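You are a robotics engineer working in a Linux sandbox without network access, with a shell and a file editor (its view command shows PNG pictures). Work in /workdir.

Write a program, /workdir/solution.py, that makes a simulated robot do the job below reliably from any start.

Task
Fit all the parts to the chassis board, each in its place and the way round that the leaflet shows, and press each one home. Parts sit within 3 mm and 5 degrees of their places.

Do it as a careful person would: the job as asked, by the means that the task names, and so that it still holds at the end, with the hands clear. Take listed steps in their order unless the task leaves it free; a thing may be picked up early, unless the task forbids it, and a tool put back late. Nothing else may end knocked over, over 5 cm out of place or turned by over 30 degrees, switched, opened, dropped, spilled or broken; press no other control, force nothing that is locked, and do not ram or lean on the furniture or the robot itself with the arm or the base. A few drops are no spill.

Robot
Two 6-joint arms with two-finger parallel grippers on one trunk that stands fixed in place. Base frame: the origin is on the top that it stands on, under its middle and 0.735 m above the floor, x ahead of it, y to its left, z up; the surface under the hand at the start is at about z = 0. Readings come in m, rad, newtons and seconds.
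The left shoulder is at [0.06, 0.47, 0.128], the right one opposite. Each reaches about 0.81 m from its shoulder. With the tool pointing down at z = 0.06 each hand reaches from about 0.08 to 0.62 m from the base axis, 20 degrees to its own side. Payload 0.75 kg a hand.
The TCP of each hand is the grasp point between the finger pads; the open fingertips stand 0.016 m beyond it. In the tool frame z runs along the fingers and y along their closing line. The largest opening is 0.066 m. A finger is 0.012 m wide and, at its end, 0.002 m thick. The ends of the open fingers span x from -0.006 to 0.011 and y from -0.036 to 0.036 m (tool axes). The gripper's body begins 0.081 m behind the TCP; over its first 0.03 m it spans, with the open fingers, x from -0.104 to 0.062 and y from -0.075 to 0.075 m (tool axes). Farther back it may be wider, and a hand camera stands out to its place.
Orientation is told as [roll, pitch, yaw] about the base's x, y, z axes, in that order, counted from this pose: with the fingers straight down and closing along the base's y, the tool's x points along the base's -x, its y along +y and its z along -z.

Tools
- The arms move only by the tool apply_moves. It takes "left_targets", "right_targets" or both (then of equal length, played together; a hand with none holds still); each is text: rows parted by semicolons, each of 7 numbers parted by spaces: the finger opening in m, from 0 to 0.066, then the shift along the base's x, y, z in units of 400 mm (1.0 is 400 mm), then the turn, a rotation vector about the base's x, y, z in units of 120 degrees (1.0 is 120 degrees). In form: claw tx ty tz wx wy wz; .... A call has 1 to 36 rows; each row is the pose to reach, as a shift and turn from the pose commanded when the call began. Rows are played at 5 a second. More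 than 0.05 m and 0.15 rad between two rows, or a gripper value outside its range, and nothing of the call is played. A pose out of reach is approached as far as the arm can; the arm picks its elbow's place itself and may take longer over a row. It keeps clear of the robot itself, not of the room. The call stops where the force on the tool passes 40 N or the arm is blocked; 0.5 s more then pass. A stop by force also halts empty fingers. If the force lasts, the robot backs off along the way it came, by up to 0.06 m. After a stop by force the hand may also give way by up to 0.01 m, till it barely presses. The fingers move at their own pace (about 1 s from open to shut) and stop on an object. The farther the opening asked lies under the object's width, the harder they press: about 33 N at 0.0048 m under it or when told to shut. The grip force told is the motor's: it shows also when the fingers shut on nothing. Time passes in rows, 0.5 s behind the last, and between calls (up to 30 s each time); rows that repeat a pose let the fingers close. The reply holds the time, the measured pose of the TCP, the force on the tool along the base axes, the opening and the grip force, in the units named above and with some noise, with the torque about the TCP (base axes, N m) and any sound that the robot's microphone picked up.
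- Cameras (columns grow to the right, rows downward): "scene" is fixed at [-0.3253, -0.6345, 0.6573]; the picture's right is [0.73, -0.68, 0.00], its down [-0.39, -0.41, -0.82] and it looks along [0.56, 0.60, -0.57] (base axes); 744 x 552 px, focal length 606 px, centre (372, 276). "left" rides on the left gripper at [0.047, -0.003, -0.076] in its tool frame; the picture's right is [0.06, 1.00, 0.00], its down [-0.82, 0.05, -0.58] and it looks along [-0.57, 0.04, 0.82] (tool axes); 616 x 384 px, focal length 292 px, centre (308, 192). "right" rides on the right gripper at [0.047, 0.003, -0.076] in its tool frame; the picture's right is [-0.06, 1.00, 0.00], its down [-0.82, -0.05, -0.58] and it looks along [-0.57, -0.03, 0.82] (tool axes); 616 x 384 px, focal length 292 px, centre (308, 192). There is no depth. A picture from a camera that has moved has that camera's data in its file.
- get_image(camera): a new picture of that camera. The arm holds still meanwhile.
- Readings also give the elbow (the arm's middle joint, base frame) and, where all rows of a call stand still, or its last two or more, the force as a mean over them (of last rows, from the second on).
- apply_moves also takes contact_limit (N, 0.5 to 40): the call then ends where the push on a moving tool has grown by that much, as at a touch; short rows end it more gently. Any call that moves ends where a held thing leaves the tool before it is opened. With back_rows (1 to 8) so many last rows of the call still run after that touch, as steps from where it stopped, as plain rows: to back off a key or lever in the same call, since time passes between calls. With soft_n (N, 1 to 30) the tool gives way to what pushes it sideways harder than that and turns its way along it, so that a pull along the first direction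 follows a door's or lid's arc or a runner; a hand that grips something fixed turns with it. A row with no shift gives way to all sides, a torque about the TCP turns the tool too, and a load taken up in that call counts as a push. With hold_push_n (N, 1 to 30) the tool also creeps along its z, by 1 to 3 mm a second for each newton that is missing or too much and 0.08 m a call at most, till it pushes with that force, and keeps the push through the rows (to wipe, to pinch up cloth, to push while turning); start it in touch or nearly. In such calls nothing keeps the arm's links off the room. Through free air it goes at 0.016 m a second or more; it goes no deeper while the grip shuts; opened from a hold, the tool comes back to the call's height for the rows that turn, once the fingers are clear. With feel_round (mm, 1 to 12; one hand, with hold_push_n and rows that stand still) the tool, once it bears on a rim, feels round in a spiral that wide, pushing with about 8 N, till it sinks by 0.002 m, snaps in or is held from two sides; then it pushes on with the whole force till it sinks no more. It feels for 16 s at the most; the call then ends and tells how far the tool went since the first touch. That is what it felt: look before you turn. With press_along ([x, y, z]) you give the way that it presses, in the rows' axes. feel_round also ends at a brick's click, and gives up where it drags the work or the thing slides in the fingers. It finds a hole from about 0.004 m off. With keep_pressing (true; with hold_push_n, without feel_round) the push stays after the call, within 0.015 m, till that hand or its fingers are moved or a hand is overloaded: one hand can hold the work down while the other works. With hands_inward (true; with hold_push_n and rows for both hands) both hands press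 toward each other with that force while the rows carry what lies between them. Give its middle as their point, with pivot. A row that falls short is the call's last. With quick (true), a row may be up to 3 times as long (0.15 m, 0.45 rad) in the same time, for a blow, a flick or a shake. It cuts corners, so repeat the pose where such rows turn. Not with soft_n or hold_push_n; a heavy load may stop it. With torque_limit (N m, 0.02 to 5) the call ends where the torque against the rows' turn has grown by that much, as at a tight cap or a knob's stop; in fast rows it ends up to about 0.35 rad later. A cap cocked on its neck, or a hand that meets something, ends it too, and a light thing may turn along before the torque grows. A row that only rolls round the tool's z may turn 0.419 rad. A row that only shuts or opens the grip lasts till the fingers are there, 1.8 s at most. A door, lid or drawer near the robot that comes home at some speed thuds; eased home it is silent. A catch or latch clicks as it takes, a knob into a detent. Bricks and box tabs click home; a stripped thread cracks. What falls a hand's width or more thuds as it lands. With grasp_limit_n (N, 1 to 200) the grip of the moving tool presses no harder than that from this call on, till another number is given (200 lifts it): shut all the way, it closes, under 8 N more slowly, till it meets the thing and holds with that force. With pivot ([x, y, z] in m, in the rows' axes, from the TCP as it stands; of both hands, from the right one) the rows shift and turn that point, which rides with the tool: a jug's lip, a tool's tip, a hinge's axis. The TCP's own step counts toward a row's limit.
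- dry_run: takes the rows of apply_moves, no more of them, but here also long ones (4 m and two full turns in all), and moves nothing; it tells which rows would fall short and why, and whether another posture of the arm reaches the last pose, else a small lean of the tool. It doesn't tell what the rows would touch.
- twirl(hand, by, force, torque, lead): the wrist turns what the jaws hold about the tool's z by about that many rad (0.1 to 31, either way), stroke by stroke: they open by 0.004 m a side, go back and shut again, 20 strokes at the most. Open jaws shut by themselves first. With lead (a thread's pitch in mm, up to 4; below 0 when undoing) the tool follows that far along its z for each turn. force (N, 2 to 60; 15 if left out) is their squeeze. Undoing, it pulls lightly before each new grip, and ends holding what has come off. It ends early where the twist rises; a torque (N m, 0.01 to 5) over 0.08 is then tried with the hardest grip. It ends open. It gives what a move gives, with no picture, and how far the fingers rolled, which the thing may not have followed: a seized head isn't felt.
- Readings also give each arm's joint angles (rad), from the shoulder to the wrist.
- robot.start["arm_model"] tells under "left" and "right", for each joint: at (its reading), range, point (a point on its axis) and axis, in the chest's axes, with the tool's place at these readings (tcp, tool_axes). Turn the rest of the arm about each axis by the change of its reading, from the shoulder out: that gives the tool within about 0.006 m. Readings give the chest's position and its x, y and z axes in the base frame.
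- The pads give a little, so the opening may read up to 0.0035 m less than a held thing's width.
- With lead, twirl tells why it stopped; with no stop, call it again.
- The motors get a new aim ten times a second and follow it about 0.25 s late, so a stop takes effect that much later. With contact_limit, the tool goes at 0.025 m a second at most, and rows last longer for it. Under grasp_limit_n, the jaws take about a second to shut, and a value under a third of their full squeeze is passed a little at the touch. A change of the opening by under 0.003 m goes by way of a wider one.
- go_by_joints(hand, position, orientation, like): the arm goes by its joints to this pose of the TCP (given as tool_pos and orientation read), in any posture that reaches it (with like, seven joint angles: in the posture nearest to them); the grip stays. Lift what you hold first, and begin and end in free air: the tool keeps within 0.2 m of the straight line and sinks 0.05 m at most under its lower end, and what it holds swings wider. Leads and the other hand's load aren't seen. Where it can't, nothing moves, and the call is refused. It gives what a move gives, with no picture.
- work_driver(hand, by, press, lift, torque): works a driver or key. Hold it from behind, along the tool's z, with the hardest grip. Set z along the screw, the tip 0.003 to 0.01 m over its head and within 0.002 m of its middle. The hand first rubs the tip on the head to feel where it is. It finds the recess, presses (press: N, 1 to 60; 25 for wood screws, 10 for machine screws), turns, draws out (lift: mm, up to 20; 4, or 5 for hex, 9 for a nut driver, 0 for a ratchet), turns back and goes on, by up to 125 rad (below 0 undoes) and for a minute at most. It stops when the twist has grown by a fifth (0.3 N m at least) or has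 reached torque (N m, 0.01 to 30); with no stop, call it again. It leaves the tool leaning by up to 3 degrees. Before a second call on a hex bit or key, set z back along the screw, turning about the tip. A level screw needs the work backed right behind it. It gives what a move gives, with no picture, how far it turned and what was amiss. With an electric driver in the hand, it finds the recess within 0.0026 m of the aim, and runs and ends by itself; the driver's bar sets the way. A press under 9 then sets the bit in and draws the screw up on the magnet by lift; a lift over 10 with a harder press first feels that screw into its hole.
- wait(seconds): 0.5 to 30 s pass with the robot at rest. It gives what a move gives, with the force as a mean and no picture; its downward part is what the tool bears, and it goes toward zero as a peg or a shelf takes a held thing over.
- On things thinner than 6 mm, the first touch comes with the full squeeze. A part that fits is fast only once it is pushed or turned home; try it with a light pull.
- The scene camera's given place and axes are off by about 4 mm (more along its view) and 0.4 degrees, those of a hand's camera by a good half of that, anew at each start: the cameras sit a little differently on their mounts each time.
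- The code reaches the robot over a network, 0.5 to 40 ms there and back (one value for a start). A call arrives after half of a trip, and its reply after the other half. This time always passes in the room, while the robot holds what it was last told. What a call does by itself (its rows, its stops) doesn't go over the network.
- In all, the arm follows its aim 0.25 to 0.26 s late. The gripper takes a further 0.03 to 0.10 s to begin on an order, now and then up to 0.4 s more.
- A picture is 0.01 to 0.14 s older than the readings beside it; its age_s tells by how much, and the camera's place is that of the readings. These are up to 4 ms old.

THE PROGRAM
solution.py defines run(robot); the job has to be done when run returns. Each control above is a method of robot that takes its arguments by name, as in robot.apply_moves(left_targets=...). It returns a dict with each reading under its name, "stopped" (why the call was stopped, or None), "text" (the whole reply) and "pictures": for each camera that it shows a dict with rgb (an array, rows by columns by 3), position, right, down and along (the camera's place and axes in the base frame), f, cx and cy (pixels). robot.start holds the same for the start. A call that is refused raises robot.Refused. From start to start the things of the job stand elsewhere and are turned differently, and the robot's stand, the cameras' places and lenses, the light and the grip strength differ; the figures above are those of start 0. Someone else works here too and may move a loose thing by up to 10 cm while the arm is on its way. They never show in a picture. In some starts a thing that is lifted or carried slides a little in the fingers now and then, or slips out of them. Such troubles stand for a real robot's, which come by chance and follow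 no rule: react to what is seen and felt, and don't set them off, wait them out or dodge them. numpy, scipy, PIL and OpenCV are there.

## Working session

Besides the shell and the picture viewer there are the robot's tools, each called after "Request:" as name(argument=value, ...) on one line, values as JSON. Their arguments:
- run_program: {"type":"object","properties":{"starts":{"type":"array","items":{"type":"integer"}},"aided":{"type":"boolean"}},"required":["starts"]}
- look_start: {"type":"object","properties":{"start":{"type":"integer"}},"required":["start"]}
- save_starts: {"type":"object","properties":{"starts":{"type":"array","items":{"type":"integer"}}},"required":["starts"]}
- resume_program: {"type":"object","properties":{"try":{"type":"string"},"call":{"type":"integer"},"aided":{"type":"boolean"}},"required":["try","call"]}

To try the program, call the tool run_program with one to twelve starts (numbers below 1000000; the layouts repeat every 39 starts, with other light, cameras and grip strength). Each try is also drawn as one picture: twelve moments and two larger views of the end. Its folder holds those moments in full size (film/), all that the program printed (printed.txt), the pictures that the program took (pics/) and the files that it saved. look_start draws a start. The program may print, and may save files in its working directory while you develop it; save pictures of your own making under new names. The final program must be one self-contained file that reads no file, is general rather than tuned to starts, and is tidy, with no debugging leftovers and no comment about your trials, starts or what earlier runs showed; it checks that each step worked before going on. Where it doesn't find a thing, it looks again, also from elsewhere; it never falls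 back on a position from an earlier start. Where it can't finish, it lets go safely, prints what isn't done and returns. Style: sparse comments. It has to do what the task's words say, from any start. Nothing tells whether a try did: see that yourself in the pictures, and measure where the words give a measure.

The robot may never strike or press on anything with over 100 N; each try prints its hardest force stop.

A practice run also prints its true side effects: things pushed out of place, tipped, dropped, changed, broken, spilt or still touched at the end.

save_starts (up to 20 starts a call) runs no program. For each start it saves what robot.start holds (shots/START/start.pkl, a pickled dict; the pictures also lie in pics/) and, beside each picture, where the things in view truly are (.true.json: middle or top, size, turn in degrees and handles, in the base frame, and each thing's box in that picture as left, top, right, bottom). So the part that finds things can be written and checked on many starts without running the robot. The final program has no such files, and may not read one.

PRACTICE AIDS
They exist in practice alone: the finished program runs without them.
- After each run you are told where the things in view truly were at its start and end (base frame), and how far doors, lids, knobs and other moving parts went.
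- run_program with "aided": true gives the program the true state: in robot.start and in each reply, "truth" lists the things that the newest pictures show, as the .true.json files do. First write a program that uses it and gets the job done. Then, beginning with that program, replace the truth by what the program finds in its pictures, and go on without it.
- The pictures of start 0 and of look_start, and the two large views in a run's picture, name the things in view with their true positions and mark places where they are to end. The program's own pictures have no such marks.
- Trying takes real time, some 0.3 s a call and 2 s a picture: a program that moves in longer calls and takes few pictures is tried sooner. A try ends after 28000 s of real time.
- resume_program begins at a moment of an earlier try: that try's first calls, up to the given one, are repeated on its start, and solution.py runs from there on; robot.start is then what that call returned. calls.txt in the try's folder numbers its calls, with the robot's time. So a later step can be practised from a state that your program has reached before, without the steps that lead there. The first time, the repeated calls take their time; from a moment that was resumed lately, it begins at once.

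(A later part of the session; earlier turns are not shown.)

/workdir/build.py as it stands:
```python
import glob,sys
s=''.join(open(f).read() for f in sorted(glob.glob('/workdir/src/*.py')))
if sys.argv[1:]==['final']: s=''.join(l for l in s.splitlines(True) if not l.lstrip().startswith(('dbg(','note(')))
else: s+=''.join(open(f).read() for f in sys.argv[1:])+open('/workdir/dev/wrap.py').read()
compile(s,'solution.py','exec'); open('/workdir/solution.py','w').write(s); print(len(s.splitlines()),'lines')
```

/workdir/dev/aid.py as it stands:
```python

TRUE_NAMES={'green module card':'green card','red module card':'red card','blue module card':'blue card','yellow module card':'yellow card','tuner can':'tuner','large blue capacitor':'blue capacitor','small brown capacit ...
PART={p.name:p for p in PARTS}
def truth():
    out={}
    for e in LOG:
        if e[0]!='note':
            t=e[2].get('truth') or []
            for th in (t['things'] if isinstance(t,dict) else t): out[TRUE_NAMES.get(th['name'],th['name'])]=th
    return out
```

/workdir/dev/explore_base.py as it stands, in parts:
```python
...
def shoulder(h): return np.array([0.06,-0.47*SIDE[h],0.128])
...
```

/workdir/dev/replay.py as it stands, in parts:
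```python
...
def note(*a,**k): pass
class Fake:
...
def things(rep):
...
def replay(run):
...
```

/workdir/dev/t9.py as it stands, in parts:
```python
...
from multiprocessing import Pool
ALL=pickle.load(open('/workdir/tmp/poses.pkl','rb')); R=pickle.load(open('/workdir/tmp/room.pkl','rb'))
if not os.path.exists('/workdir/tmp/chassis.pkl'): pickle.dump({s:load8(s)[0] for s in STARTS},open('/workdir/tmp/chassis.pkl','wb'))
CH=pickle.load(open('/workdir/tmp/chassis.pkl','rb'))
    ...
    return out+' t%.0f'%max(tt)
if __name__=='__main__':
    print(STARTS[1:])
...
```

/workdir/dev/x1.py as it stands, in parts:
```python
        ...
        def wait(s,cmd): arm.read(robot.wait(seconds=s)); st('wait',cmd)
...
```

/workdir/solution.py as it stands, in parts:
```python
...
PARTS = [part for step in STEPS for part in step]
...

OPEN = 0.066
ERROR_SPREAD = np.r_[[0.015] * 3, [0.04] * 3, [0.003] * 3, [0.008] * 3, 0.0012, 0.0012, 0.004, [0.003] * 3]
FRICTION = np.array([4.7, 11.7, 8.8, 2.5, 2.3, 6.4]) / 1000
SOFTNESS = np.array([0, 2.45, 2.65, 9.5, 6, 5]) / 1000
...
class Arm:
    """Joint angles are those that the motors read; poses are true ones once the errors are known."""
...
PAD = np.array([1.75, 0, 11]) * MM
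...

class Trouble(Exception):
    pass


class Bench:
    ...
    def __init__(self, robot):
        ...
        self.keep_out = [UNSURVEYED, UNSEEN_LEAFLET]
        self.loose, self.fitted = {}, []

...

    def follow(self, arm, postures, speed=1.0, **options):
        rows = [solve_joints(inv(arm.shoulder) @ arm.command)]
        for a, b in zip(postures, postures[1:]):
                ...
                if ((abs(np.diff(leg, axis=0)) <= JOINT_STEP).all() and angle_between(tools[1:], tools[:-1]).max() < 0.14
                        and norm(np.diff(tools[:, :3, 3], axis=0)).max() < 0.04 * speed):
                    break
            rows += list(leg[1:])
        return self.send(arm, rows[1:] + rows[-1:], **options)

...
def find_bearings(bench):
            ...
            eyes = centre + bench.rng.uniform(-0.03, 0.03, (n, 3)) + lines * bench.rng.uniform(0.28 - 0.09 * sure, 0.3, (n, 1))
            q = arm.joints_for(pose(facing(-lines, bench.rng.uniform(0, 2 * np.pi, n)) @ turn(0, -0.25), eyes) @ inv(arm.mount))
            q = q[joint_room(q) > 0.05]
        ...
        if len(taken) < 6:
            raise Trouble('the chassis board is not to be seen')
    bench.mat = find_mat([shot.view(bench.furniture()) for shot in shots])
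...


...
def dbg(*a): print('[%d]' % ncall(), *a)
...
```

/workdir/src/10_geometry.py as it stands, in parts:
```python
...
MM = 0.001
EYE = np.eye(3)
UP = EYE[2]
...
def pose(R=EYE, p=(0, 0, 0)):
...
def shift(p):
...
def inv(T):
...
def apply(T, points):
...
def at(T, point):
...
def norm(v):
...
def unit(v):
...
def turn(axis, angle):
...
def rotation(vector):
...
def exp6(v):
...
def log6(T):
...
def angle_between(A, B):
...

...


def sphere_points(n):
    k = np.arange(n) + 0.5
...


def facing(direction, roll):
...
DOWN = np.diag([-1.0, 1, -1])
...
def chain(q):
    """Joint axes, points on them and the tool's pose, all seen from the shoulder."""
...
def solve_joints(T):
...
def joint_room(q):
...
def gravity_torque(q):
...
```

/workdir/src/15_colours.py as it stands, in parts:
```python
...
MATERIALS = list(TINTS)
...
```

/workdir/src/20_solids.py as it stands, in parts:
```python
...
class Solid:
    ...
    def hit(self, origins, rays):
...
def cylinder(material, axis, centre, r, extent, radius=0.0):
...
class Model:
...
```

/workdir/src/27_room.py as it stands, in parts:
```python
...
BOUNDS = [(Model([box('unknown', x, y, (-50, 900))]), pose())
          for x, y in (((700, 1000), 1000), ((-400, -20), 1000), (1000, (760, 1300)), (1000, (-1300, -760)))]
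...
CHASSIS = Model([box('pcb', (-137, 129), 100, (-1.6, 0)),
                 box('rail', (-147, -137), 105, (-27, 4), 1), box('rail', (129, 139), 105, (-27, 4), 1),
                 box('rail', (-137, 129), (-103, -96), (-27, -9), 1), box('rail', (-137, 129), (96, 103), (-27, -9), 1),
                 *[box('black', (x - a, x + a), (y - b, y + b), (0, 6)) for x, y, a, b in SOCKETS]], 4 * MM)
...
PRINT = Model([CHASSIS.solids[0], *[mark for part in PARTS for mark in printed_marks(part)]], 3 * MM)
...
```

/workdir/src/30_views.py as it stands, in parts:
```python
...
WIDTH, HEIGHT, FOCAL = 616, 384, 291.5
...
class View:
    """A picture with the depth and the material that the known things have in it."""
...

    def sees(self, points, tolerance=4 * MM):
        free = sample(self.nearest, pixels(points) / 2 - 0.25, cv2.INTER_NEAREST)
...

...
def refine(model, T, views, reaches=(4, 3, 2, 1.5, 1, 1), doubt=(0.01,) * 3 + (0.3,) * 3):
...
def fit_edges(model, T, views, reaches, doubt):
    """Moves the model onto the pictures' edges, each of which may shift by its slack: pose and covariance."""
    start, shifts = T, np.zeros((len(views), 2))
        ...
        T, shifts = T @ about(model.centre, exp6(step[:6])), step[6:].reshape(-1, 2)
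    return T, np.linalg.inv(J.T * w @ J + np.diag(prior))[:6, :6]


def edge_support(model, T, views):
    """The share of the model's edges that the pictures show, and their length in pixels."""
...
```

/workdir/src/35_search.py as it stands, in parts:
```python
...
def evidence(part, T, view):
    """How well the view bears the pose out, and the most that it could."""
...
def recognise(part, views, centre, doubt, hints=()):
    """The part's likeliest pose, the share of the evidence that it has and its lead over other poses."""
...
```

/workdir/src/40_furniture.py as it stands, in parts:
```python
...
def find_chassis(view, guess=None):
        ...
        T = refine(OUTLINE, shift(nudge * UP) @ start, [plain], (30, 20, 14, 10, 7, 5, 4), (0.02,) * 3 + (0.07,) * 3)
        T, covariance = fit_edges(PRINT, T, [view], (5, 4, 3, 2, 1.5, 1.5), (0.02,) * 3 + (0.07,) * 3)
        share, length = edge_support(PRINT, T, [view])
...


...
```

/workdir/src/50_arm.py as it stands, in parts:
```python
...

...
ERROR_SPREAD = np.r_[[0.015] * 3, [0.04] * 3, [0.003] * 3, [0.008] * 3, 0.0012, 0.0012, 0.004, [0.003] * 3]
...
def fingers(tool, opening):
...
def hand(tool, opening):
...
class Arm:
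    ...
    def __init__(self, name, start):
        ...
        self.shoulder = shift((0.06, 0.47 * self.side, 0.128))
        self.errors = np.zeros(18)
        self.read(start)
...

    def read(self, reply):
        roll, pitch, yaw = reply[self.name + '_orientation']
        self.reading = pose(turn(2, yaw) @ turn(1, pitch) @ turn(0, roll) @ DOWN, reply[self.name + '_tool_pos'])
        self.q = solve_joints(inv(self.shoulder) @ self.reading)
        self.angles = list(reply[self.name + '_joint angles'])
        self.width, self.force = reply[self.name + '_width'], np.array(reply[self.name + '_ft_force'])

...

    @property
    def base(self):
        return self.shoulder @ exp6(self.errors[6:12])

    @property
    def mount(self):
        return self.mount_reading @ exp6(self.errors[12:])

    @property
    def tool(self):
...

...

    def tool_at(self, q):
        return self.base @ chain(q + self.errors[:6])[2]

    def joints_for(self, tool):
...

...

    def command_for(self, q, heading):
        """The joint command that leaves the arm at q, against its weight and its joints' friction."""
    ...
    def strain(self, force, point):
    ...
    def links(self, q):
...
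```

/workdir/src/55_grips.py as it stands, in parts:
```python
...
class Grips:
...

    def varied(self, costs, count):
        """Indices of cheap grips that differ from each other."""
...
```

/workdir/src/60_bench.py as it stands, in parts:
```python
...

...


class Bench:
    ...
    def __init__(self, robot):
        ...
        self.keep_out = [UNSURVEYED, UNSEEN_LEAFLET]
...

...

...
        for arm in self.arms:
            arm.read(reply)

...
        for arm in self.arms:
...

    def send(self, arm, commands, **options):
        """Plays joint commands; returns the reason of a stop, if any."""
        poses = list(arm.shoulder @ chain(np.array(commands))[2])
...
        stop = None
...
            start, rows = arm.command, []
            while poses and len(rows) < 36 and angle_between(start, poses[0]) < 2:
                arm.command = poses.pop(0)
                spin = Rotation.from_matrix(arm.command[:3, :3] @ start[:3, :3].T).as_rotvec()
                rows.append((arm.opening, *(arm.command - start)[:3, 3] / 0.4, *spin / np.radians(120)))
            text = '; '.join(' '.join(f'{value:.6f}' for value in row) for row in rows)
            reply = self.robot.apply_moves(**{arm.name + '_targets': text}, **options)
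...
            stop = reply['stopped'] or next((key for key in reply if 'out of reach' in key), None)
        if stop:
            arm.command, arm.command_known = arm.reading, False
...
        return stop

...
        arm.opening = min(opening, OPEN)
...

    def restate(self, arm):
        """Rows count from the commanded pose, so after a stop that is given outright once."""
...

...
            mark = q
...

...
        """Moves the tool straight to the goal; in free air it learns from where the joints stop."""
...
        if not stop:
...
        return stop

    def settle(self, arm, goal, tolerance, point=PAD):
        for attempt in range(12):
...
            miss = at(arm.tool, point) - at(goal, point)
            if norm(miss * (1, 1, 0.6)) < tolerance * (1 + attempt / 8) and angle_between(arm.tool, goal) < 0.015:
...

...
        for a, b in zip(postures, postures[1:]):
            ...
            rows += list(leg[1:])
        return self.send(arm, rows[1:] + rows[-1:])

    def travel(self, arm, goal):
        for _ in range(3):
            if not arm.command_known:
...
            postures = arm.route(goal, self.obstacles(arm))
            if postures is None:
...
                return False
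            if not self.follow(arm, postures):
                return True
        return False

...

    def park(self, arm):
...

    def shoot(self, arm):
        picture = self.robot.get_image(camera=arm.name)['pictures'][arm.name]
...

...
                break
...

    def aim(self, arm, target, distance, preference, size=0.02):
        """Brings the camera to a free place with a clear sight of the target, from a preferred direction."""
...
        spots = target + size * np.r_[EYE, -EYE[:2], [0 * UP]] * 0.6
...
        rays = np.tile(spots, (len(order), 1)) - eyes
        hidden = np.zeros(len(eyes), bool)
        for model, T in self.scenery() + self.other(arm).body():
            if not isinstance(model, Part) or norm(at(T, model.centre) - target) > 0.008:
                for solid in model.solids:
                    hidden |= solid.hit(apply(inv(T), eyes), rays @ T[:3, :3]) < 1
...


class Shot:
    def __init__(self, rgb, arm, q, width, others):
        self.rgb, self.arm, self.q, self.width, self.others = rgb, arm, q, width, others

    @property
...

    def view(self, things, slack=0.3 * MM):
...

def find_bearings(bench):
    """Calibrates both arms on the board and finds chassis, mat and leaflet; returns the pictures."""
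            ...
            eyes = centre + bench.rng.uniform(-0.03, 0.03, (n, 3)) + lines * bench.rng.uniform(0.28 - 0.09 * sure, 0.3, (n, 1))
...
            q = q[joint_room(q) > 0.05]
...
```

```bash
cd /workdir
python3 - <<'E'
import re
p='/workdir/src/60_bench.py'; s=open(p).read()
def sub(a,b):
    global s
    assert s.count(a)==1,a; s=s.replace(a,b)
def cut(a,b,new):
    global s
    i=s.index(a); j=s.index(b,i); s=s[:i]+new+s[j:]
sub('''class Trouble(Exception):
    pass
''','''class Setback(Exception):
    """A step did not work out."""
''')
sub("raise Trouble(","raise Setback(")
sub("self.loose, self.fitted = {}, []","self.loose, self.fitted, self.last_seen, self.sounds = {}, [], {}, []")
cut("    def send(","    def restate(",'''    def take_in(self, reply):
        self.sounds.append(str(reply.get('heard')))
        for arm in self.arms:
            arm.read(reply)

    def check_loads(self):
        for arm in self.arms:
            if arm.part and arm.width < EMPTY:
                part, arm.part = arm.part, None
                if self.other(arm).part is not part:
                    self.last_seen[part] = at(arm.tool, PAD)
                    raise Setback('it slipped out of the fingers')

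    def send(self, arm, commands, **options):
        """Plays joint commands; returns the reason of a stop, if any."""
        poses = list(arm.shoulder @ chain(np.array(commands))[2])
        poses[:1] = straight(arm.command, poses[0], 0.045, 0.145)
        stop = None
        while poses and not stop:
            start, rows = arm.command, []
            while poses and len(rows) < 36 and angle_between(start, poses[0]) < 2:
                arm.command = poses.pop(0)
                spin = Rotation.from_matrix(arm.command[:3, :3] @ start[:3, :3].T).as_rotvec()
                rows.append((arm.opening, *(arm.command - start)[:3, 3] / 0.4, *spin / np.radians(120)))
            text = '; '.join(' '.join(f'{value:.6f}' for value in row) for row in rows)
            reply = self.robot.apply_moves(**{arm.name + '_targets': text}, **options)
            self.take_in(reply)
            stop = reply['stopped'] or next((key for key in reply if 'out of reach' in key), None)
        if stop:
            arm.command, arm.command_known = arm.reading, False
            self.take_in(self.robot.wait(seconds=1))
        self.check_loads()
        return stop

    def set_opening(self, arm, opening):
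        arm.opening = min(opening, OPEN)
        self.send(arm, [arm.commanded_joints])

''')
sub("        arm.read(reply)\n        arm.command, arm.command_known = command","        self.take_in(reply)\n        arm.command, arm.command_known = command")
cut("    def glide(","    def settle(",'''    def trace(self, arm, tools, strain=0):
        """Leads the tool through the poses; returns the reason of a stop and the way that the joints last went."""
        postures, mark, heading, commands = arm.joints_for(np.array(tools)), arm.q, np.zeros(6), []
        for q in postures:
            heading = np.clip(heading + (q - mark) / 0.002, -1, 1)
            commands.append(arm.command_for(q, heading) + strain)
            mark = q
        return self.send(arm, commands), heading

    def glide(self, arm, goal, pace=0.006, learn=0.5):
        """Moves the tool straight to the goal; in free air it learns from where the joints stop."""
        stop, heading = self.trace(arm, straight(arm.tool, goal, pace, 0.05))
        if not stop:
            miss = (arm.joints_for(goal) - arm.q).clip(-0.008, 0.008)
            arm.lead += learn * miss * np.array([heading < -0.99, heading > 0.99])
        return stop

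''')
sub('''            self.glide(arm, goal)
            miss''','''            if self.glide(arm, goal):
                raise Setback('the arm was stopped')
            miss''')
sub("rows = [solve_joints(inv(arm.shoulder) @ arm.command)]","rows = [arm.commanded_joints]")
sub("def follow(self, arm, postures, speed=1.0, **options):","def follow(self, arm, postures):")
sub("0.04 * speed)","0.04)")
sub("rows[-1:], **options)","rows[-1:])")
cut("    def travel(","    def shoot(",'''    def travel(self, arm, goal):
        for _ in range(3):
            if not arm.command_known:
                self.restate(arm)
            postures = arm.route(goal, self.obstacles(arm))
            if postures is None:
                dbg('no route', arm.name, arm.q, goal)
                return False
            if not self.follow(arm, postures):
                return True
        return False

    def reach(self, arm, goal):
        if not (self.travel(arm, goal) or self.park(arm) and self.travel(arm, goal)):
            raise Setback('there is no free way for the arm')

    def park(self, arm):
        goal = arm.joints_for(pose(DOWN, (0.29, 0.36 * arm.side, 0.2)))
        return abs(goal - arm.q)[:5].max() < 0.05 or self.travel(arm, np.r_[goal[:5], arm.q[5].clip(-2, 2)])

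''')
cut("    def aim(","class Shot",'''    def free_choices(self, arm, postures, costs, margin, count, things=None):
        """Indices of the cheapest postures that leave the margin to the things."""
        order = np.flatnonzero(joint_room(postures) > 0.04)
        order, found = order[np.argsort(costs[order])], []
        for k in range(0, len(order), 150):
            batch = order[k:k + 150]
            found += list(batch[arm.room(postures[batch], things or self.obstacles(arm)) > margin])
            if len(found) >= count:
                break
        return np.array(found[:count], int)

    def aim(self, arm, target, distance, preference, size=0.02):
        """Brings the camera to a free place with a clear sight of the target, from a preferred direction."""
        lines = unit(self.rng.normal(size=(12000, 3)))
        lines = lines[lines[:, 2] > 0.3]
        far = self.rng.uniform(1, 1.7, len(lines))
        eyes = target + lines * (far * distance)[:, None]
        q = arm.joints_to_look(eyes, -lines, self.rng.uniform(0, 2 * np.pi, len(lines)))
        cost = 0.015 * abs((q - arm.q) / JOINT_STEP).max(1) + far - preference(lines)
        order = self.free_choices(arm, q, cost, 0.02, 200)
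        spots = target + size * np.r_[EYE, -EYE[:2], [0 * UP]] * 0.6
        eyes = np.repeat(eyes[order], len(spots), 0)
        rays = np.tile(spots, (len(order), 1)) - eyes
        hidden = np.zeros(len(eyes), bool)
        for model, T in self.scenery() + self.other(arm).body():
            if not isinstance(model, Part) or norm(at(T, model.centre) - target) > 0.008:
                for solid in model.solids:
                    hidden |= solid.hit(apply(inv(T), eyes), rays @ T[:3, :3]) < 1
        best = order[np.argsort(cost[order] + 1.5 * hidden.reshape(-1, len(spots)).mean(1))[:4]]
        return any(self.travel(arm, q[k]) for k in best)


''')
sub("q = arm.joints_for(pose(facing(-lines, bench.rng.uniform(0, 2 * np.pi, n)) @ turn(0, -0.25), eyes) @ inv(arm.mount))","q = arm.joints_to_look(eyes, -lines, bench.rng.uniform(0, 2 * np.pi, n))")
cut("    def view(self, things","def find_bearings",'''    @property
    def camera(self):
        return self.arm.tool_at(self.q) @ self.arm.mount

    def view(self, things, slack=0.3 * MM):
        return View(self.rgb, self.camera, things + self.others + fingers(self.arm.tool_at(self.q), self.width), slack)


''')
open(p,'w').write(s)

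p='/workdir/src/50_arm.py'; s=open(p).read()
sub("OPEN = 0.066","OPEN, EMPTY = 0.066, 0.0005")
sub('''    def tool_at(self''','''    @property
    def commanded_joints(self):
        return solve_joints(inv(self.shoulder) @ self.command)

    def tool_at(self''')
sub('''    def command_for(''','''    def joints_to_look(self, eyes, directions, rolls):
        """What is looked at comes a little above the picture's middle, clear of the fingers."""
        return self.joints_for(pose(facing(directions, rolls) @ turn(0, -0.25), eyes) @ inv(self.mount))

    def command_for(''')
open(p,'w').write(s)
p='/workdir/src/10_geometry.py'; s=open(p).read()
sub('''def sphere_points''','''def straight(A, B, length, angle):
    """Poses that lead from A to B in steps no greater than these."""
    way = log6(inv(A) @ B)
    count = int(max(norm(way[:3]) / length, norm(way[3:]) / angle)) + 1
    return list(A @ exp6(np.arange(1, count + 1)[:, None] / count * way))


def sphere_points''')
open(p,'w').write(s)
E
cat > dev/ed.py <<'E'
class F:
    def __init__(s,n):
        import glob; s.p=glob.glob(f'/workdir/src/{n}*.py')[0]; s.s=open(s.p).read()
    def sub(s,a,b):
        assert s.s.count(a)==1,(s.s.count(a),a); s.s=s.s.replace(a,b); open(s.p,'w').write(s.s)
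    def cut(s,a,b,new):
        i=s.s.index(a); j=s.s.index(b,i+1) if b else len(s.s); s.s=s.s[:i]+new+s.s[j:]; open(s.p,'w').write(s.s)
E
python3 - <<'E'
import pickle
L=pickle.load(open('/workdir/runs/006_start0/log.pkl','rb'))
print([ (e[2].get('left_width'),e[2].get('right_width')) for e in L if isinstance(e[2],dict) and min(e[2].get('left_width',1),e[2].get('right_width',1))<.004][:12])
E
```

```text
[(0.0, 0.0659), (0.0, 0.0659), (0.0, 0.0659), (0.0, 0.0449), (0.0, 0.025), (0.0, 0.0121), (0.0, 0.0), (0.0, 0.0), (0.0, 0.0), (0.0, 0.0), (0.0, 0.0), (0.0, 0.0)]
```

```bash
cd /workdir; python3 - <<'E'
exec(open('dev/ed.py').read())
f=F('50'); f.sub("0.066, 0.0005","0.066, 0.0003")
f.sub("self.errors = np.zeros(18)","self.errors, self.squint = np.zeros(18), pose()")
f=F('30')
f.sub('''each of which may shift by its slack: pose and covariance."""''','''which may shift by their slack: pose, covariance and shifts."""''')
f.sub("np.diag(prior))[:6, :6]","np.diag(prior))[:6, :6], shifts")
f=F('40'); f.sub("T, covariance = fit_edges","T, covariance, _ = fit_edges")
f=F('60')
f.sub("rgb, arm, q, width, others\n\n","rgb, arm, q, width, others\n        self.squint = pose()\n\n")
f.sub("@ self.arm.mount\n","@ self.arm.mount @ self.squint\n")
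f.sub('''    def shoot(''','''    def make_room(self, arm, postures):
        other = self.other(arm)
        if arm.room(np.array(postures), other.body() + other.load()).min() < 0.02:
            self.park(other)

    def stand_off(self, arm, tool, direction):
        """The nearest pose in that direction from which the hand can travel."""
        tools = shift(np.arange(0.03, 0.11, 0.01)[:, None] * direction) @ tool
        postures = arm.joints_for(tools)
        room = arm.room(postures, self.obstacles(arm)).clip(-1, 0.022)
        return tools[np.argmax(room - np.cumsum((joint_room(postures) < 0) | (room < -0.003)))]

    def shoot(''')
E
cat > src/70_steps.py <<'E'


# ---------------------------------------------------------------- handling a part

FIRM = 1e-6
PIN_TIP = -0.006 * UP


def spread(length, angle):
    return (length,) * 3 + (angle,) * 3


def grasp(bench, arm, part, T, grip, width, spare):
    """Brings the fingers round the part, after a last look at it, and shuts them."""
    tool, arm.opening = T @ inv(grip), min(OPEN, width + spare)
    bench.reach(arm, arm.joints_for(bench.stand_off(arm, tool, -tool[:3, 2])))
    bench.glide(arm, tool @ shift(-0.028 * UP))
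    view = bench.shoot(arm).view(bench.scenery(part), FIRM)
    seen = refine(part, T, [view], (6, 4, 3, 2, 1.5, 1), spread(0.0007, 0.01))
    found, most = evidence(part, seen, view)
    moved = norm(at(seen, part.centre) - at(T, part.centre))
    note('pic', tag='pre', part=part.name, T=seen, cam=view.camera)
    dbg('pre', (at(seen, part.centre) - at(T, part.centre)) / MM, np.degrees(angle_between(seen, T)), 'share', found / most, most)
    if found < 0.15 * most or moved > 0.005:
        bench.glide(arm, bench.stand_off(arm, tool, -tool[:3, 2]))
        raise Setback('it is no longer where it was')
    bench.settle(arm, seen @ inv(grip), 0.9 * MM)
    bench.set_opening(arm, 0)
    dbg('width', arm.width / MM, 'for', width / MM)
    if not max(EMPTY, width - 0.005) < arm.width < width + 0.004:
        draw_back(bench, arm, max(width, arm.width), [(part, seen)])
        raise Setback('the fingers did not get hold of it')
    arm.part, arm.grip = part, inv(arm.tool) @ seen


def draw_back(bench, arm, width, things):
    """Opens the fingers and takes the hand away, in the manner that keeps it farthest from everything."""
    things = things + bench.obstacles(arm)

    def room(choice):
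        tools = shift(np.arange(0, 0.04, 0.005)[:, None] * choice[1]) @ arm.tool
        gaps = hand_gaps(tools, np.full(len(tools), choice[0]), things).clip(-1, 0.004)
        return gaps.min() + 0.2 * gaps.mean() - (joint_room(arm.joints_for(tools)).min() < 0)

    opening, way = max(itertools.product(width + np.array([5, 7, 10, 14]) * MM, (-arm.tool[:3, 2], UP)), key=room)
    arm.part = None
    bench.set_opening(arm, opening)
    bench.glide(arm, bench.stand_off(arm, arm.tool, way))


def pick_up(bench, arm, part, grip, width, spare):
    bench.park(bench.other(arm))
    grasp(bench, arm, part, bench.loose[part], grip, width, spare)
    del bench.loose[part]
    bench.glide(arm, bench.stand_off(arm, arm.tool, UP), 0.005)


def inspect(bench, arm):
    """Turns the held part in front of the other hand's camera and measures how it sits in the fingers."""
    viewer, part = bench.other(arm), arm.part
    spot, axis, line = np.array([(0.25, -0.03, 0.16), unit((0, -0.75, -0.65)), unit((-0.3, -0.85, 0.44))]) * (1, arm.side, 1)
    tool = pose(facing(axis, 0.0), spot - at(arm.grip, part.centre)[2] * axis)
    q, (x, y, _) = arm.joints_for(tool), line @ tool[:3, :3]
    rolls = (q[5] + np.arctan2(y, x) + np.radians([40, 140, 220, 320]) + np.pi) % (2 * np.pi) - np.pi
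    postures = [np.r_[q[:5], roll] for roll in sorted(rolls.clip(-2.9, 2.9), reverse=bool(arm.q[5] > 0))]
    swept = [thing for T in tool @ pose(turn(2, np.arange(16) * np.pi / 8))
             for thing in hand(T, arm.width) + [(part, T @ arm.grip)]]
    bench.make_room(arm, postures)
    bench.reach(arm, postures[0])
    viewer.opening = OPEN
    stances = viewer.joints_to_look(spot + np.arange(0.125, 0.22, 0.005)[:, None] * line, -line, -np.pi / 2)
    bench.reach(viewer, stances[np.argmax(viewer.room(stances, swept) > 0.018)])
    shots, tools = [], []
    for q in postures:
        if shots and bench.follow(arm, [arm.q, q]):
            raise Setback('the arm was stopped')
        shots.append(bench.shoot(viewer))
        tools.append(arm.tool)
    own = bench.shoot(arm).view(bench.scenery(), FIRM).seen_from(arm.tool)

    def views(slack):
        for shot in shots:
            shot.squint = viewer.squint
        return [shot.view(bench.scenery(), slack).seen_from(T) for shot, T in zip(shots, tools)] + [own]

    loose = views(2 * MM)
    hint = refine(part, arm.grip, loose, (6, 4, 3))
    grip, share, lead = recognise(part, loose, at(arm.grip, part.centre), 0.012, [hint])
    grip, _, shifts = fit_edges(part, grip, loose, (3, 2, 2), spread(0.01, 0.3))
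    right, down = shifts[:-1].mean(0) / FOCAL
    viewer.squint = viewer.squint @ pose(rotation((down, -right, 0)))
    grip = refine(part, grip, views(0.3 * MM), (1.5, 1, 1))
    note('inspect', part=part.name, T=grip, cams=[v.camera for v in views(1)])
    dbg('inspect', arm.name, (at(grip, part.centre) - at(arm.grip, part.centre)) / MM, np.degrees(log6(grip @ inv(arm.grip))[3:]), 'share', share, 'lead', lead, 'squint', log6(viewer.squint)[3:5] * FOCAL, 'rest', shifts[:-1].std(0))
    arm.grip = grip
    if share < 0.15:
        raise Setback('it cannot be made out in the fingers')
    return own


def meeting_pose(bench, giver, grip):
    """A pose of the held part at which the other hand can come and take it with this grip."""
    taker, n = bench.other(giver), 20000
    R = Rotation.random(n, bench.rng).as_matrix()
    centres = bench.rng.uniform((0.2, -0.12, 0.13), (0.38, 0.12, 0.28), (n, 3))
    poses = pose(R, centres - R @ giver.part.centre)
    costs, postures = 4 * centres[:, 2], {}
    for arm, held in ((giver, giver.grip), (taker, grip)):
        postures[arm] = q = arm.joints_for(poses @ inv(held))
        room = np.minimum(joint_room(q), joint_room(arm.joints_for(poses @ inv(held) @ shift(-0.06 * UP))))
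        costs += np.where(room > 0.04, 5 * np.maximum(0.25 - room, 0), np.inf)
        costs += 0.2 * q[:, 3] ** 2 + 0.01 * abs((q - arm.q) / JOINT_STEP).max(1)
    order, things = np.argsort(costs)[:min(200, np.isfinite(costs).sum())], bench.scenery() + BOUNDS
    for k in order:
        q, other = postures[giver][[k]], postures[taker][[k]]
        if min(giver.room(q, things + taker.links(other[0])), taker.room(other, things + giver.links(q[0]))) > 0.024:
            dbg('meeting', centres[k], q, other)
            return poses[k]
    raise Setback('the hands cannot meet')


def hand_over(bench, giver, grip, width):
    taker = bench.other(giver)
    q = giver.joints_for(meeting_pose(bench, giver, grip) @ inv(giver.grip))
    bench.make_room(giver, [q])
    bench.reach(giver, q)
    T = giver.tool @ giver.grip
    spares = np.array([14, 11, 8]) * MM
    gaps = hand_gaps(np.array([T @ inv(grip)] * 3), width + spares, hand(giver.tool, giver.width + 0.002))
    grasp(bench, taker, giver.part, T, grip, width, spares[gaps.clip(-1, 0.003).argmax()])
    draw_back(bench, giver, giver.width + MM, [])


def put_down(bench, arm):
    """Lays the held part on a free, level place."""
    part, n = arm.part, 3000
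    bench.park(bench.other(arm))
    R = facing(unit(bench.rng.normal(-UP, 0.5, (n, 3))), bench.rng.uniform(0, 2 * np.pi, n)) @ arm.grip[:3, :3]
    spots = bench.rng.uniform((0.2, 0.18, 0), (0.5, 0.56, 0), (n, 3)) * (1, arm.side, 1)
    ring = spots[:, None] + (part.radius + 0.015) * np.r_[turn(2, np.arange(8) * np.pi / 4)[..., 0], [0 * UP]]
    ground = bench.ground(ring)
    rise = -((part.corners - part.centre) @ R[:, 2].T).min(0)
    tools = pose(R, spots + (ground.max(1) + rise + MM)[:, None] * UP - R @ part.centre) @ inv(arm.grip)
    costs = reach_cost(arm, tools) + tools[:, 2, 2] + 150 * rise + 1000 * np.ptp(ground, axis=1) + 5 * norm(spots - (0.33, 0.3 * arm.side, 0))
    for other, T in bench.loose.items():
        costs += 300 * np.maximum(part.radius + other.radius + 0.025 - norm((spots - at(T, other.centre))[:, :2]), 0)
    order = np.argsort(costs)[:300]
    costs = costs[order] + tightness(hand_gaps(tools[order], np.full(300, arm.width + 0.008), bench.obstacles(arm), 0.01))
    tool = tools[order[costs.argmin()]]
    bench.reach(arm, arm.joints_for(bench.stand_off(arm, tool, UP)))
    bench.glide(arm, tool, 0.004, 0)
    bench.loose[part] = arm.tool @ arm.grip
    draw_back(bench, arm, arm.width + MM, [])
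E
cat > src/75_seating.py <<'E'


# ---------------------------------------------------------------- setting a part in

class Seating:
    """A hand with a part over its seat. Places are those of the part, in the seat's frame."""

    def __init__(self, bench, arm, seat):
        self.bench, self.arm, self.seat, self.since = bench, arm, seat, len(bench.sounds)

    def tool_for(self, x, y, z):
        return self.seat @ shift((x, y, z)) @ inv(self.arm.grip)

    @property
    def place(self):
        return at(inv(self.seat) @ self.arm.tool @ self.arm.grip, PIN_TIP) - PIN_TIP

    @property
    def snapped(self):
        heard = ' '.join(self.bench.sounds[self.since:])
        return heard.rfind('snap') > heard.rfind('pop')

    def find_holes(self):
        """Sets the part down lightly, again and again, until it sinks in."""
        for attempt in range(25):
            aim = self.bench.rng.normal(0, 0.03 * MM * attempt, 2)
            self.bench.glide(self.arm, self.tool_for(*aim, 0.009), 0.005)
            self.bench.glide(self.arm, self.tool_for(*aim, 0.001), 0.003, 0)
            dbg('peck', self.place / MM, self.arm.force[2])
            if self.place[2] < 0.003 or self.snapped:
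                return True
        return False

    def press(self):
        arm = self.arm
        for force in (6, 10, 14, 18, 22):
            if self.snapped:
                break
            goal = shift(-max(self.place[2], 0.002) * UP) @ arm.tool
            self.bench.trace(arm, [goal], arm.strain(-force * UP, arm.grip[:3, 3]))
            dbg('press', force, self.place / MM, arm.force[2])
        self.bench.relax(arm)
        return self.snapped


def hover(bench, arm, seat, before):
    """Brings the part over its seat; returns the seat as the hand's camera sees it from there."""
    part = arm.part
    bench.park(bench.other(arm))
    bench.reach(arm, arm.joints_for(bench.stand_off(arm, seat @ inv(arm.grip), UP)))
    bench.glide(arm, shift(0.018 * UP) @ seat @ inv(arm.grip))
    shot = bench.shoot(arm)
    now = shot.view(bench.scenery(), FIRM).seen_from(arm.tool)
    old, new = (refine(part, arm.grip, [view], (4, 3, 2, 1.5, 1), spread(0.001, 0.03)) for view in (before, now))
    slid = norm(apply(new, part.corners) - apply(old, part.corners)).max()
    view = shot.view(bench.scenery() + arm.load(), FIRM)
    board = refine(PRINT, bench.chassis, [view], (4, 3, 2, 1.5, 1), spread(0.0007, 0.003))
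    share, length = edge_support(PRINT, board, [view])
    note('pic', tag='hover', part=part.name, T=new, cam=now.camera)
    dbg('hover slid', slid / MM, edge_support(part, old, [before])[0], edge_support(part, new, [now])[0], 'seat', log6(inv(seat) @ board @ inv(bench.chassis) @ seat) / MM, share, length)
    return board @ inv(bench.chassis) @ seat


def insert(bench, arm, seat, before):
    part = arm.part
    seating = Seating(bench, arm, hover(bench, arm, seat, before))
    if not (seating.find_holes() and seating.press()):
        bench.glide(arm, bench.stand_off(arm, arm.tool, UP), 0.004)
        raise Setback('it would not go home')
    bench.fitted.append(part)
    draw_back(bench, arm, arm.width + MM, [])
E
cat > src/80_job.py <<'E'


# ---------------------------------------------------------------- the job

def carry_on(bench, arm, plan):
    """Does the next thing for a part that is in the hand."""
    own_view = inspect(bench, arm)
    held = Grips([arm.grip], [arm.width + MM], [plan.grips.cost_like(arm.grip)])
    costs = plan.seating(arm, held)[:, 0]
    _, _, k = plan.onward(arm, held, np.zeros(1), min(40, costs.min() - 1))
    dbg('held cost', held.costs, 'seat', costs, 'pad', at(inv(arm.grip), PAD) / MM, 'up', arm.grip[:3, 2], 'pass', k)
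    if k is not None:
        hand_over(bench, arm, plan.grips.poses[k], plan.grips.widths[k])
    elif costs.min() < np.inf:
        insert(bench, arm, plan.seats[costs.argmin()], own_view)
    else:
        put_down(bench, arm)


def fit(bench, part):
    for _ in range(9):
        try:
            holder = next((arm for arm in bench.arms if arm.part is part), None)
            if not holder:
                locate(bench, part)
            things = bench.scenery(part) + bench.keep_out + BOUNDS
            plan = Plan(bench.arms, part, bench.chassis, things)
            if holder:
                carry_on(bench, holder, plan)
            else:
                cost, arm, k, spare = plan.pick(bench.loose[part], things, lambda *_: 0)
                if arm is None:
                    raise Setback('no hand can get at it')
                dbg('pick', arm.name, cost, 'pad', at(inv(plan.grips.poses[k]), PAD) / MM, 'spare', spare / MM)
                pick_up(bench, arm, part, plan.grips.poses[k], plan.grips.widths[k], spare)
            if part in bench.fitted:
                return
        except Setback as setback:
            print(f'{part.name}: {setback}')
            dbg('SETBACK', setback)
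    for arm in bench.arms:
        if arm.part:
            put_down(bench, arm)
E
cat > src/65_survey.py <<'E'


# ---------------------------------------------------------------- finding the parts

def close_ups(bench, target, size, shots, count):
    """Adds pictures of the target from new directions until there are count of them."""
    def preference(lines):
        had = [unit(shot.camera[:3, 3] - target) for shot in shots]
        return lines[:, 2] - sum(2 * np.exp(-(norm(lines - line) / 0.7) ** 2) for line in had)

    for arm in sorted(bench.arms, key=lambda arm: -arm.side * target[1]):
        while len(shots) < count and not arm.part:
            arm.opening = OPEN
            bench.park(bench.other(arm))
            if not bench.aim(arm, target, 0.115 + 0.6 * size, preference, size):
                break
            shots.append(bench.shoot(arm))
    return shots
E
python3 - <<'E'
exec(open('/workdir/dev/ed.py').read())
f=F('30')
f.sub('''    def sees(self''','''    def seen_from(self, frame):
        view = copy.copy(self)
        view.camera = inv(frame) @ self.camera
        return view

    def sees(self''')
f=F('55')
f.sub('''    def varied(''','''    def cost_like(self, grip):
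        """The cost of a measured grip, judged by the known ones near it."""
        apart = norm(at(inv(self.poses), PAD) - at(inv(grip), PAD)) / 0.004 + angle_between(self.poses, grip) / 0.3
        return (self.costs + np.maximum(apart - 1, 0) ** 2).min()

    def varied(''')
f=F('60')
f.sub('''    def take_in(''','''    def ground(self, points):
        """The height of the furniture under the points."""
        tops, depth = points.reshape(-1, 3) * (1, 1, 0) + UP, 1
        for model, T in self.furniture():
            for solid in model.solids:
                if solid.material != MATERIALS.index('pocket'):
                    depth = np.minimum(depth, solid.hit(apply(inv(T), tops), -T[2, :3]))
        return 1 - depth.reshape(points.shape[:-1])

    def take_in(''')
f.sub('''    def settle(''','''    def relax(self, arm):
        self.send(arm, [arm.command_for(arm.q, np.zeros(6))])

    def settle(''')
E
cat > dev/x3.py <<'E'

def true_centre(b,part):
    tr=truth()
    if part.name not in tr: raise Setback('no truth')
    return np.array(tr[part.name]['centre'])+b.off
def locate(b,part):
    c=true_centre(b,part); b.loose.pop(part,None)
    b.keep_out=[(Model([cylinder('unknown',2,(0,0),p.radius*750,p.radius*550)]),shift(true_centre(b,p))) for p in PARTS if p.name in truth() and p not in b.loose and p not in b.fitted]
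    shots=close_ups(b,c,part.radius,[],3)
    if norm(true_centre(b,part)-c)>.008: dbg('truth moved'); return locate(b,part)
    b.keep_out=[k for k in b.keep_out if norm(k[1][:3,3]-c)>1e-6]
    V=[s.view(b.scenery(part)) for s in shots]; T,share,lead=recognise(part,V,c,.014); b.loose[part]=T
    note('pic',tag='loc',part=part.name,T=T,cam=V[-1].camera); dbg('LOCATED',part.name,at(T,part.centre)/MM,'up',T[:3,2],'share',share,'lead',lead)
def run(robot):
    b=Bench(robot)
    shots=find_bearings(b); note('cal',e=[a.errors for a in b.arms],ch=b.chassis,mat=b.mat,leaflet=b.leaflet)
    tr=truth(); b.off=np.r_[at(b.chassis,CHASSIS.centre)[:2]-tr['chassis board']['centre'][:2],0]
    rng=np.random.default_rng(int(abs(robot.start['left_tool_pos'][0])*1e4)+SEED)
    todo=[p for p in PARTS if p.name in tr]; todo=[todo[i] for i in sorted(rng.permutation(len(todo))[:COUNT])]
    for part in todo:
        dbg('=====',part.name,'t',robot.last['t']); fit(b,part); print(part.name,part in b.fitted)
    for arm in b.arms: b.park(arm)
SEED,COUNT=0,3
E
python3 build.py dev/aid.py dev/x3.py
cat > dev/t10.py <<'E'
exec(open('/workdir/dev/replay.py').read())
b=Bench(Fake(pickle.load(open('/workdir/shots/0/start.pkl','rb'))))
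for arm in b.arms:
    v=b.other(arm); spot, axis, line = np.array([(0.25, -0.03, 0.16), unit((0, -0.75, -0.65)), unit((-0.3, -0.85, 0.44))]) * (1, arm.side, 1)
    print(v.joints_to_look(spot + np.array([.125,.16,.2])[:, None] * line, -line, -np.pi / 2), arm.joints_for(pose(facing(axis,0.),spot)),arm.joints_for(pose(DOWN, (0.29, 0.36 * arm.side, 0.2))))
E
python3 dev/t10.py
```

```text
1817 lines
[[ 1.093  0.032  0.928  2.962  0.875  0.044]
 [ 1.072 -0.109  1.021  2.927  0.83   0.072]
 [ 1.039 -0.294  1.114  2.859  0.746  0.133]] [-1.072  0.213  0.191 -0.813  0.52   1.085] [-0.446 -0.338  0.442 -0.     1.467 -0.446]
[[-1.096  0.031  0.934 -2.967  0.88  -0.039]
 [-1.076 -0.112  1.027 -2.933  0.834 -0.067]
 [-1.043 -0.297  1.12  -2.866  0.749 -0.127]] [ 1.072  0.213  0.191  0.813  0.52  -1.085] [ 0.446 -0.338  0.442  0.     1.467  0.446]
```

```bash
cd /workdir; sed -i 's|-line, -np.pi / 2)|-line, np.pi / 2)|' src/70_steps.py; cat > dev/fake.py <<'E'
# kinematic dry run of the state machine with vision stubbed: fake.py START [names]
exec(open('/workdir/dev/replay.py').read())
ALL=pickle.load(open('/workdir/tmp/poses.pkl','rb')); ROOM=pickle.load(open('/workdir/tmp/room.pkl','rb')); CH=pickle.load(open('/workdir/tmp/chassis.pkl','rb'))
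VERB=os.environ.get('V')
def dbg(*a):
    if VERB or a[0] in('no route',): print('   ',*a)
class Robot:
    Refused=KeyError
    def __init__(s,n):
        s.start=pickle.load(open(f'/workdir/shots/{n}/start.pkl','rb')); s.b=Bench(s); s.t=0; s.pics=0
        s.cmd={a.name:a.reading for a in s.b.arms}; s.w={a.name:.066 for a in s.b.arms}; s.q={a.name:a.q for a in s.b.arms}; s.hold=0
    def step(s,a):
        c=solve_joints(inv(a.shoulder)@s.cmd[a.name]); c=c+SOFTNESS*gravity_torque(c); s.q[a.name]=np.clip(s.q[a.name],c-FRICTION,c+FRICTION)
    def reply(s):
        r={'stopped':None,'t':s.t}
        for a in s.b.arms:
            T=a.shoulder@chain(s.q[a.name])[2]; n=a.name
            r.update({n+'_tool_pos':T[:3,3],n+'_orientation':Rotation.from_matrix(T[:3,:3]@DOWN).as_euler('xyz'),n+'_joint angles':[0]*7,n+'_width':s.w[n],n+'_ft_force':[0,0,0]})
            if a.part and norm((T@a.grip-s.b.chassis@a.part.seat)[:2,3])<.01 and (T@a.grip-s.b.chassis@a.part.seat)[2,3]<-.002: r['heard']='snap'
        return r
    def apply_moves(s,**kw):
        for a in s.b.arms:
            if a.name+'_targets' in kw:
                C=s.cmd[a.name]; qs=[]
                for row in kw[a.name+'_targets'].split(';'):
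                    v=np.array(row.split(),float); N=pose(rotation(v[4:]*np.radians(120))@C[:3,:3],C[:3,3]+v[1:4]*.4)
                    assert norm((N-s.cmd[a.name])[:3,3])<=.05 and angle_between(N,s.cmd[a.name])<=.15
                    s.cmd[a.name]=N; s.step(a); s.t+=.2; qs.append(s.q[a.name])
                    if v[0]>0: s.w[a.name]=v[0]
                    elif not a.part: s.w[a.name]=s.hold
                if joint_room(np.array(qs)).min()<-.04: print('    joint limit',np.array(qs)[joint_room(np.array(qs)).argmin()])
        s.t+=.5; return s.reply()
    def wait(s,seconds): return s.reply()
    def go_by_joints(s,hand,position,orientation,like):
        s.cmd[hand]=pose(Rotation.from_euler('xyz',orientation).as_matrix()@DOWN,position); return s.reply()
    def get_image(s,camera):
        a=s.b.arms[camera=='right']; C=a.shoulder@chain(s.q[camera])[2]@a.mount_reading; s.pics+=1
        return {'pictures':{camera:dict(rgb=np.zeros((384,616,3),np.uint8),right=C[:3,0],down=C[:3,1],along=C[:3,2],position=C[:3,3])}}
def draw(*a): pass
def refine(m,T,*a): return T
def fit_edges(m,T,v,*a): return T,None,np.zeros((len(v),2))
def evidence(*a): return np.array([5.,8.])
def edge_support(*a): return .9,3000
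def recognise(part,v,c,d,hints): return hints[0],.7,2
def locate(b,part): assert len(close_ups(b,at(b.loose[part],part.centre),part.radius,[],3))==3
_grasp=grasp
def grasp(b,arm,part,T,grip,width,spare): b.robot.hold=width-.0008; b.robot.n+=1; _grasp(b,arm,part,T,grip,width,spare)
if __name__=='__main__':
    s=int(sys.argv[1]); r=Robot(s); b=r.b; b.chassis=CH[s]; b.mat=ROOM[s]; b.leaflet=b.mat@shift([0,.163,0]); b.keep_out=[]
    b.loose={p:ALL[s][p.name] for p in PARTS if p.name in ALL[s]}; out=[]
    for p in list(b.loose):
        if sys.argv[2:] and not any(a in p.name for a in sys.argv[2:]): continue
        t,t0,r.n=time.time(),r.t,0; fit(b,p); out.append('%s%s g%d %.0fs/%.0f'%(p.name[:9],'' if p in b.fitted else ' FAIL',r.n,r.t-t0,time.time()-t))
    print(s,'; '.join(out),'| sim',round(r.t),'pics',r.pics)
E
(timeout 500 python3 dev/fake.py 21 > tmp/f1.txt 2>&1 & timeout 500 python3 dev/fake.py 8 > tmp/f2.txt 2>&1; wait); tail -n 25 tmp/f1.txt tmp/f2.txt
```

```text
==> tmp/f1.txt <==
    no route right [-1.394 -0.117  1.01   0.627  1.248 -1.915] [ 0.167 -0.227  0.996 -0.498  1.127  2.347]
    no route right [-1.394 -0.117  1.01   0.627  1.248 -1.915] [ 0.446 -0.338  0.442  0.     1.467 -1.915]
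blue capacitor: there is no free way for the arm
21 green car g1 65s/2; red card g1 71s/2; blue card g1 72s/2; yellow ca g1 58s/2; flyback t g2 114s/6; silver he g2 91s/3; yellow tr g1 70s/3; gold heat g2 105s/4; tuner g1 76s/2; blue capa g3 116s/9; brown cap g2 103s/6; delay lin g2 104s/5; long chip g3 153s/5; mains cho g2 103s/4; fuse carr g2 97s/3; relay g2 110s/4; thermisto g2 95s/3; short chi g1 60s/2 | sim 1664 pics 255

==> tmp/f2.txt <==
    no route right [ 1.24  -0.297  1.05  -0.791  0.981 -1.739] [ 1.054  0.158  0.222  0.798  0.549 -2.098]
8 green car g1 67s/3; red card g1 69s/3; blue card g1 64s/2; yellow ca g1 66s/2; flyback t g3 141s/6; silver he g2 112s/3; yellow tr g1 70s/2; gold heat g2 115s/3; tuner g3 150s/4; blue capa g1 73s/6; brown cap g3 145s/6; delay lin g2 104s/5; long chip g1 58s/3; mains cho g2 91s/6; fuse carr g1 54s/2; relay g2 98s/3; short chi g1 59s/2 | sim 1535 pics 236
```

```bash
cd /workdir; cat > dev/t10.py <<'E'
src=open('/workdir/dev/fake.py').read(); i=src.index("if __name__"); exec(src[:i])
_route=Arm.route
def route(s,goal,things,margin=.02):
    r=_route(s,goal,things,margin)
    if r is None:
        print('ends',s.room(np.array([s.q,goal]),things),s.tool[:3,3],s.tool[:3,2]); qs=np.linspace(s.q,goal,12); print(s.room(qs,things)); print('own',s.room(qs,[]))
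        print([(k,round(float(s.room(s.q[None],[t])[0]),4)) for k,t in enumerate(things) if s.room(s.q[None],[t])<.025],len(things))
        n=s.q+np.random.normal(0,.15,(100,6)); print((s.room(n,things)>.02).mean())
    return r
Arm.route=route
exec(src[i:])
E
(timeout 500 python3 dev/t10.py 21 > tmp/f1.txt 2>&1 & timeout 500 python3 dev/t10.py 8 > tmp/f2.txt 2>&1; wait); cut -c1-200 tmp/f1.txt tmp/f2.txt
```

```text
ends [0.023 0.015] [ 0.193 -0.581  0.054] [ 0.478  0.49  -0.729]
[ 0.023  0.011  0.009  0.007  0.002 -0.006 -0.004 -0.002 -0.001 -0.007  0.002  0.015]
own [0.025 0.025 0.025 0.025 0.025 0.025 0.025 0.025 0.025 0.025 0.025 0.025]
[(3, 0.0244), (4, 0.0225)] 35
0.11
    no route right [-1.394 -0.117  1.01   0.627  1.248 -1.915] [ 0.167 -0.227  0.996 -0.498  1.127  2.347]
ends [ 0.023 -0.007] [ 0.193 -0.581  0.054] [ 0.478  0.49  -0.729]
[ 0.023  0.016  0.025  0.024  0.02   0.016  0.014  0.013  0.014  0.008 -0.001 -0.007]
own [0.025 0.025 0.025 0.025 0.025 0.025 0.025 0.025 0.025 0.025 0.025 0.025]
[(3, 0.0244), (4, 0.0225)] 35
0.1
    no route right [-1.394 -0.117  1.01   0.627  1.248 -1.915] [ 0.446 -0.338  0.442  0.     1.467 -1.915]
blue capacitor: there is no free way for the arm
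21 green car g1 65s/3; red card g1 71s/3; blue card g1 72s/3; yellow ca g1 58s/2; flyback t g2 114s/8; silver he g2 91s/5; yellow tr g1 70s/3; gold heat g2 105s/5; tuner g1 76s/3; blue capa g3 116s/8;
ends [0.016 0.025] [ 0.233 -0.329  0.066] [ 0.56  -0.187 -0.807]
[0.016 0.011 0.007 0.008 0.013 0.019 0.025 0.025 0.025 0.025 0.025 0.025]
own [0.025 0.025 0.025 0.025 0.025 0.025 0.025 0.025 0.025 0.025 0.025 0.025]
[(1, 0.0183), (4, 0.0223), (24, 0.0161)] 33
0.08
    no route right [ 1.24  -0.297  1.05  -0.791  0.981 -1.739] [ 1.054  0.158  0.222  0.798  0.549 -2.098]
8 green car g1 67s/3; red card g1 69s/3; blue card g1 64s/2; yellow ca g1 66s/3; flyback t g3 141s/10; silver he g2 112s/5; yellow tr g1 70s/3; gold heat g2 115s/4; tuner g3 150s/5; blue capa g1 73s/5
```

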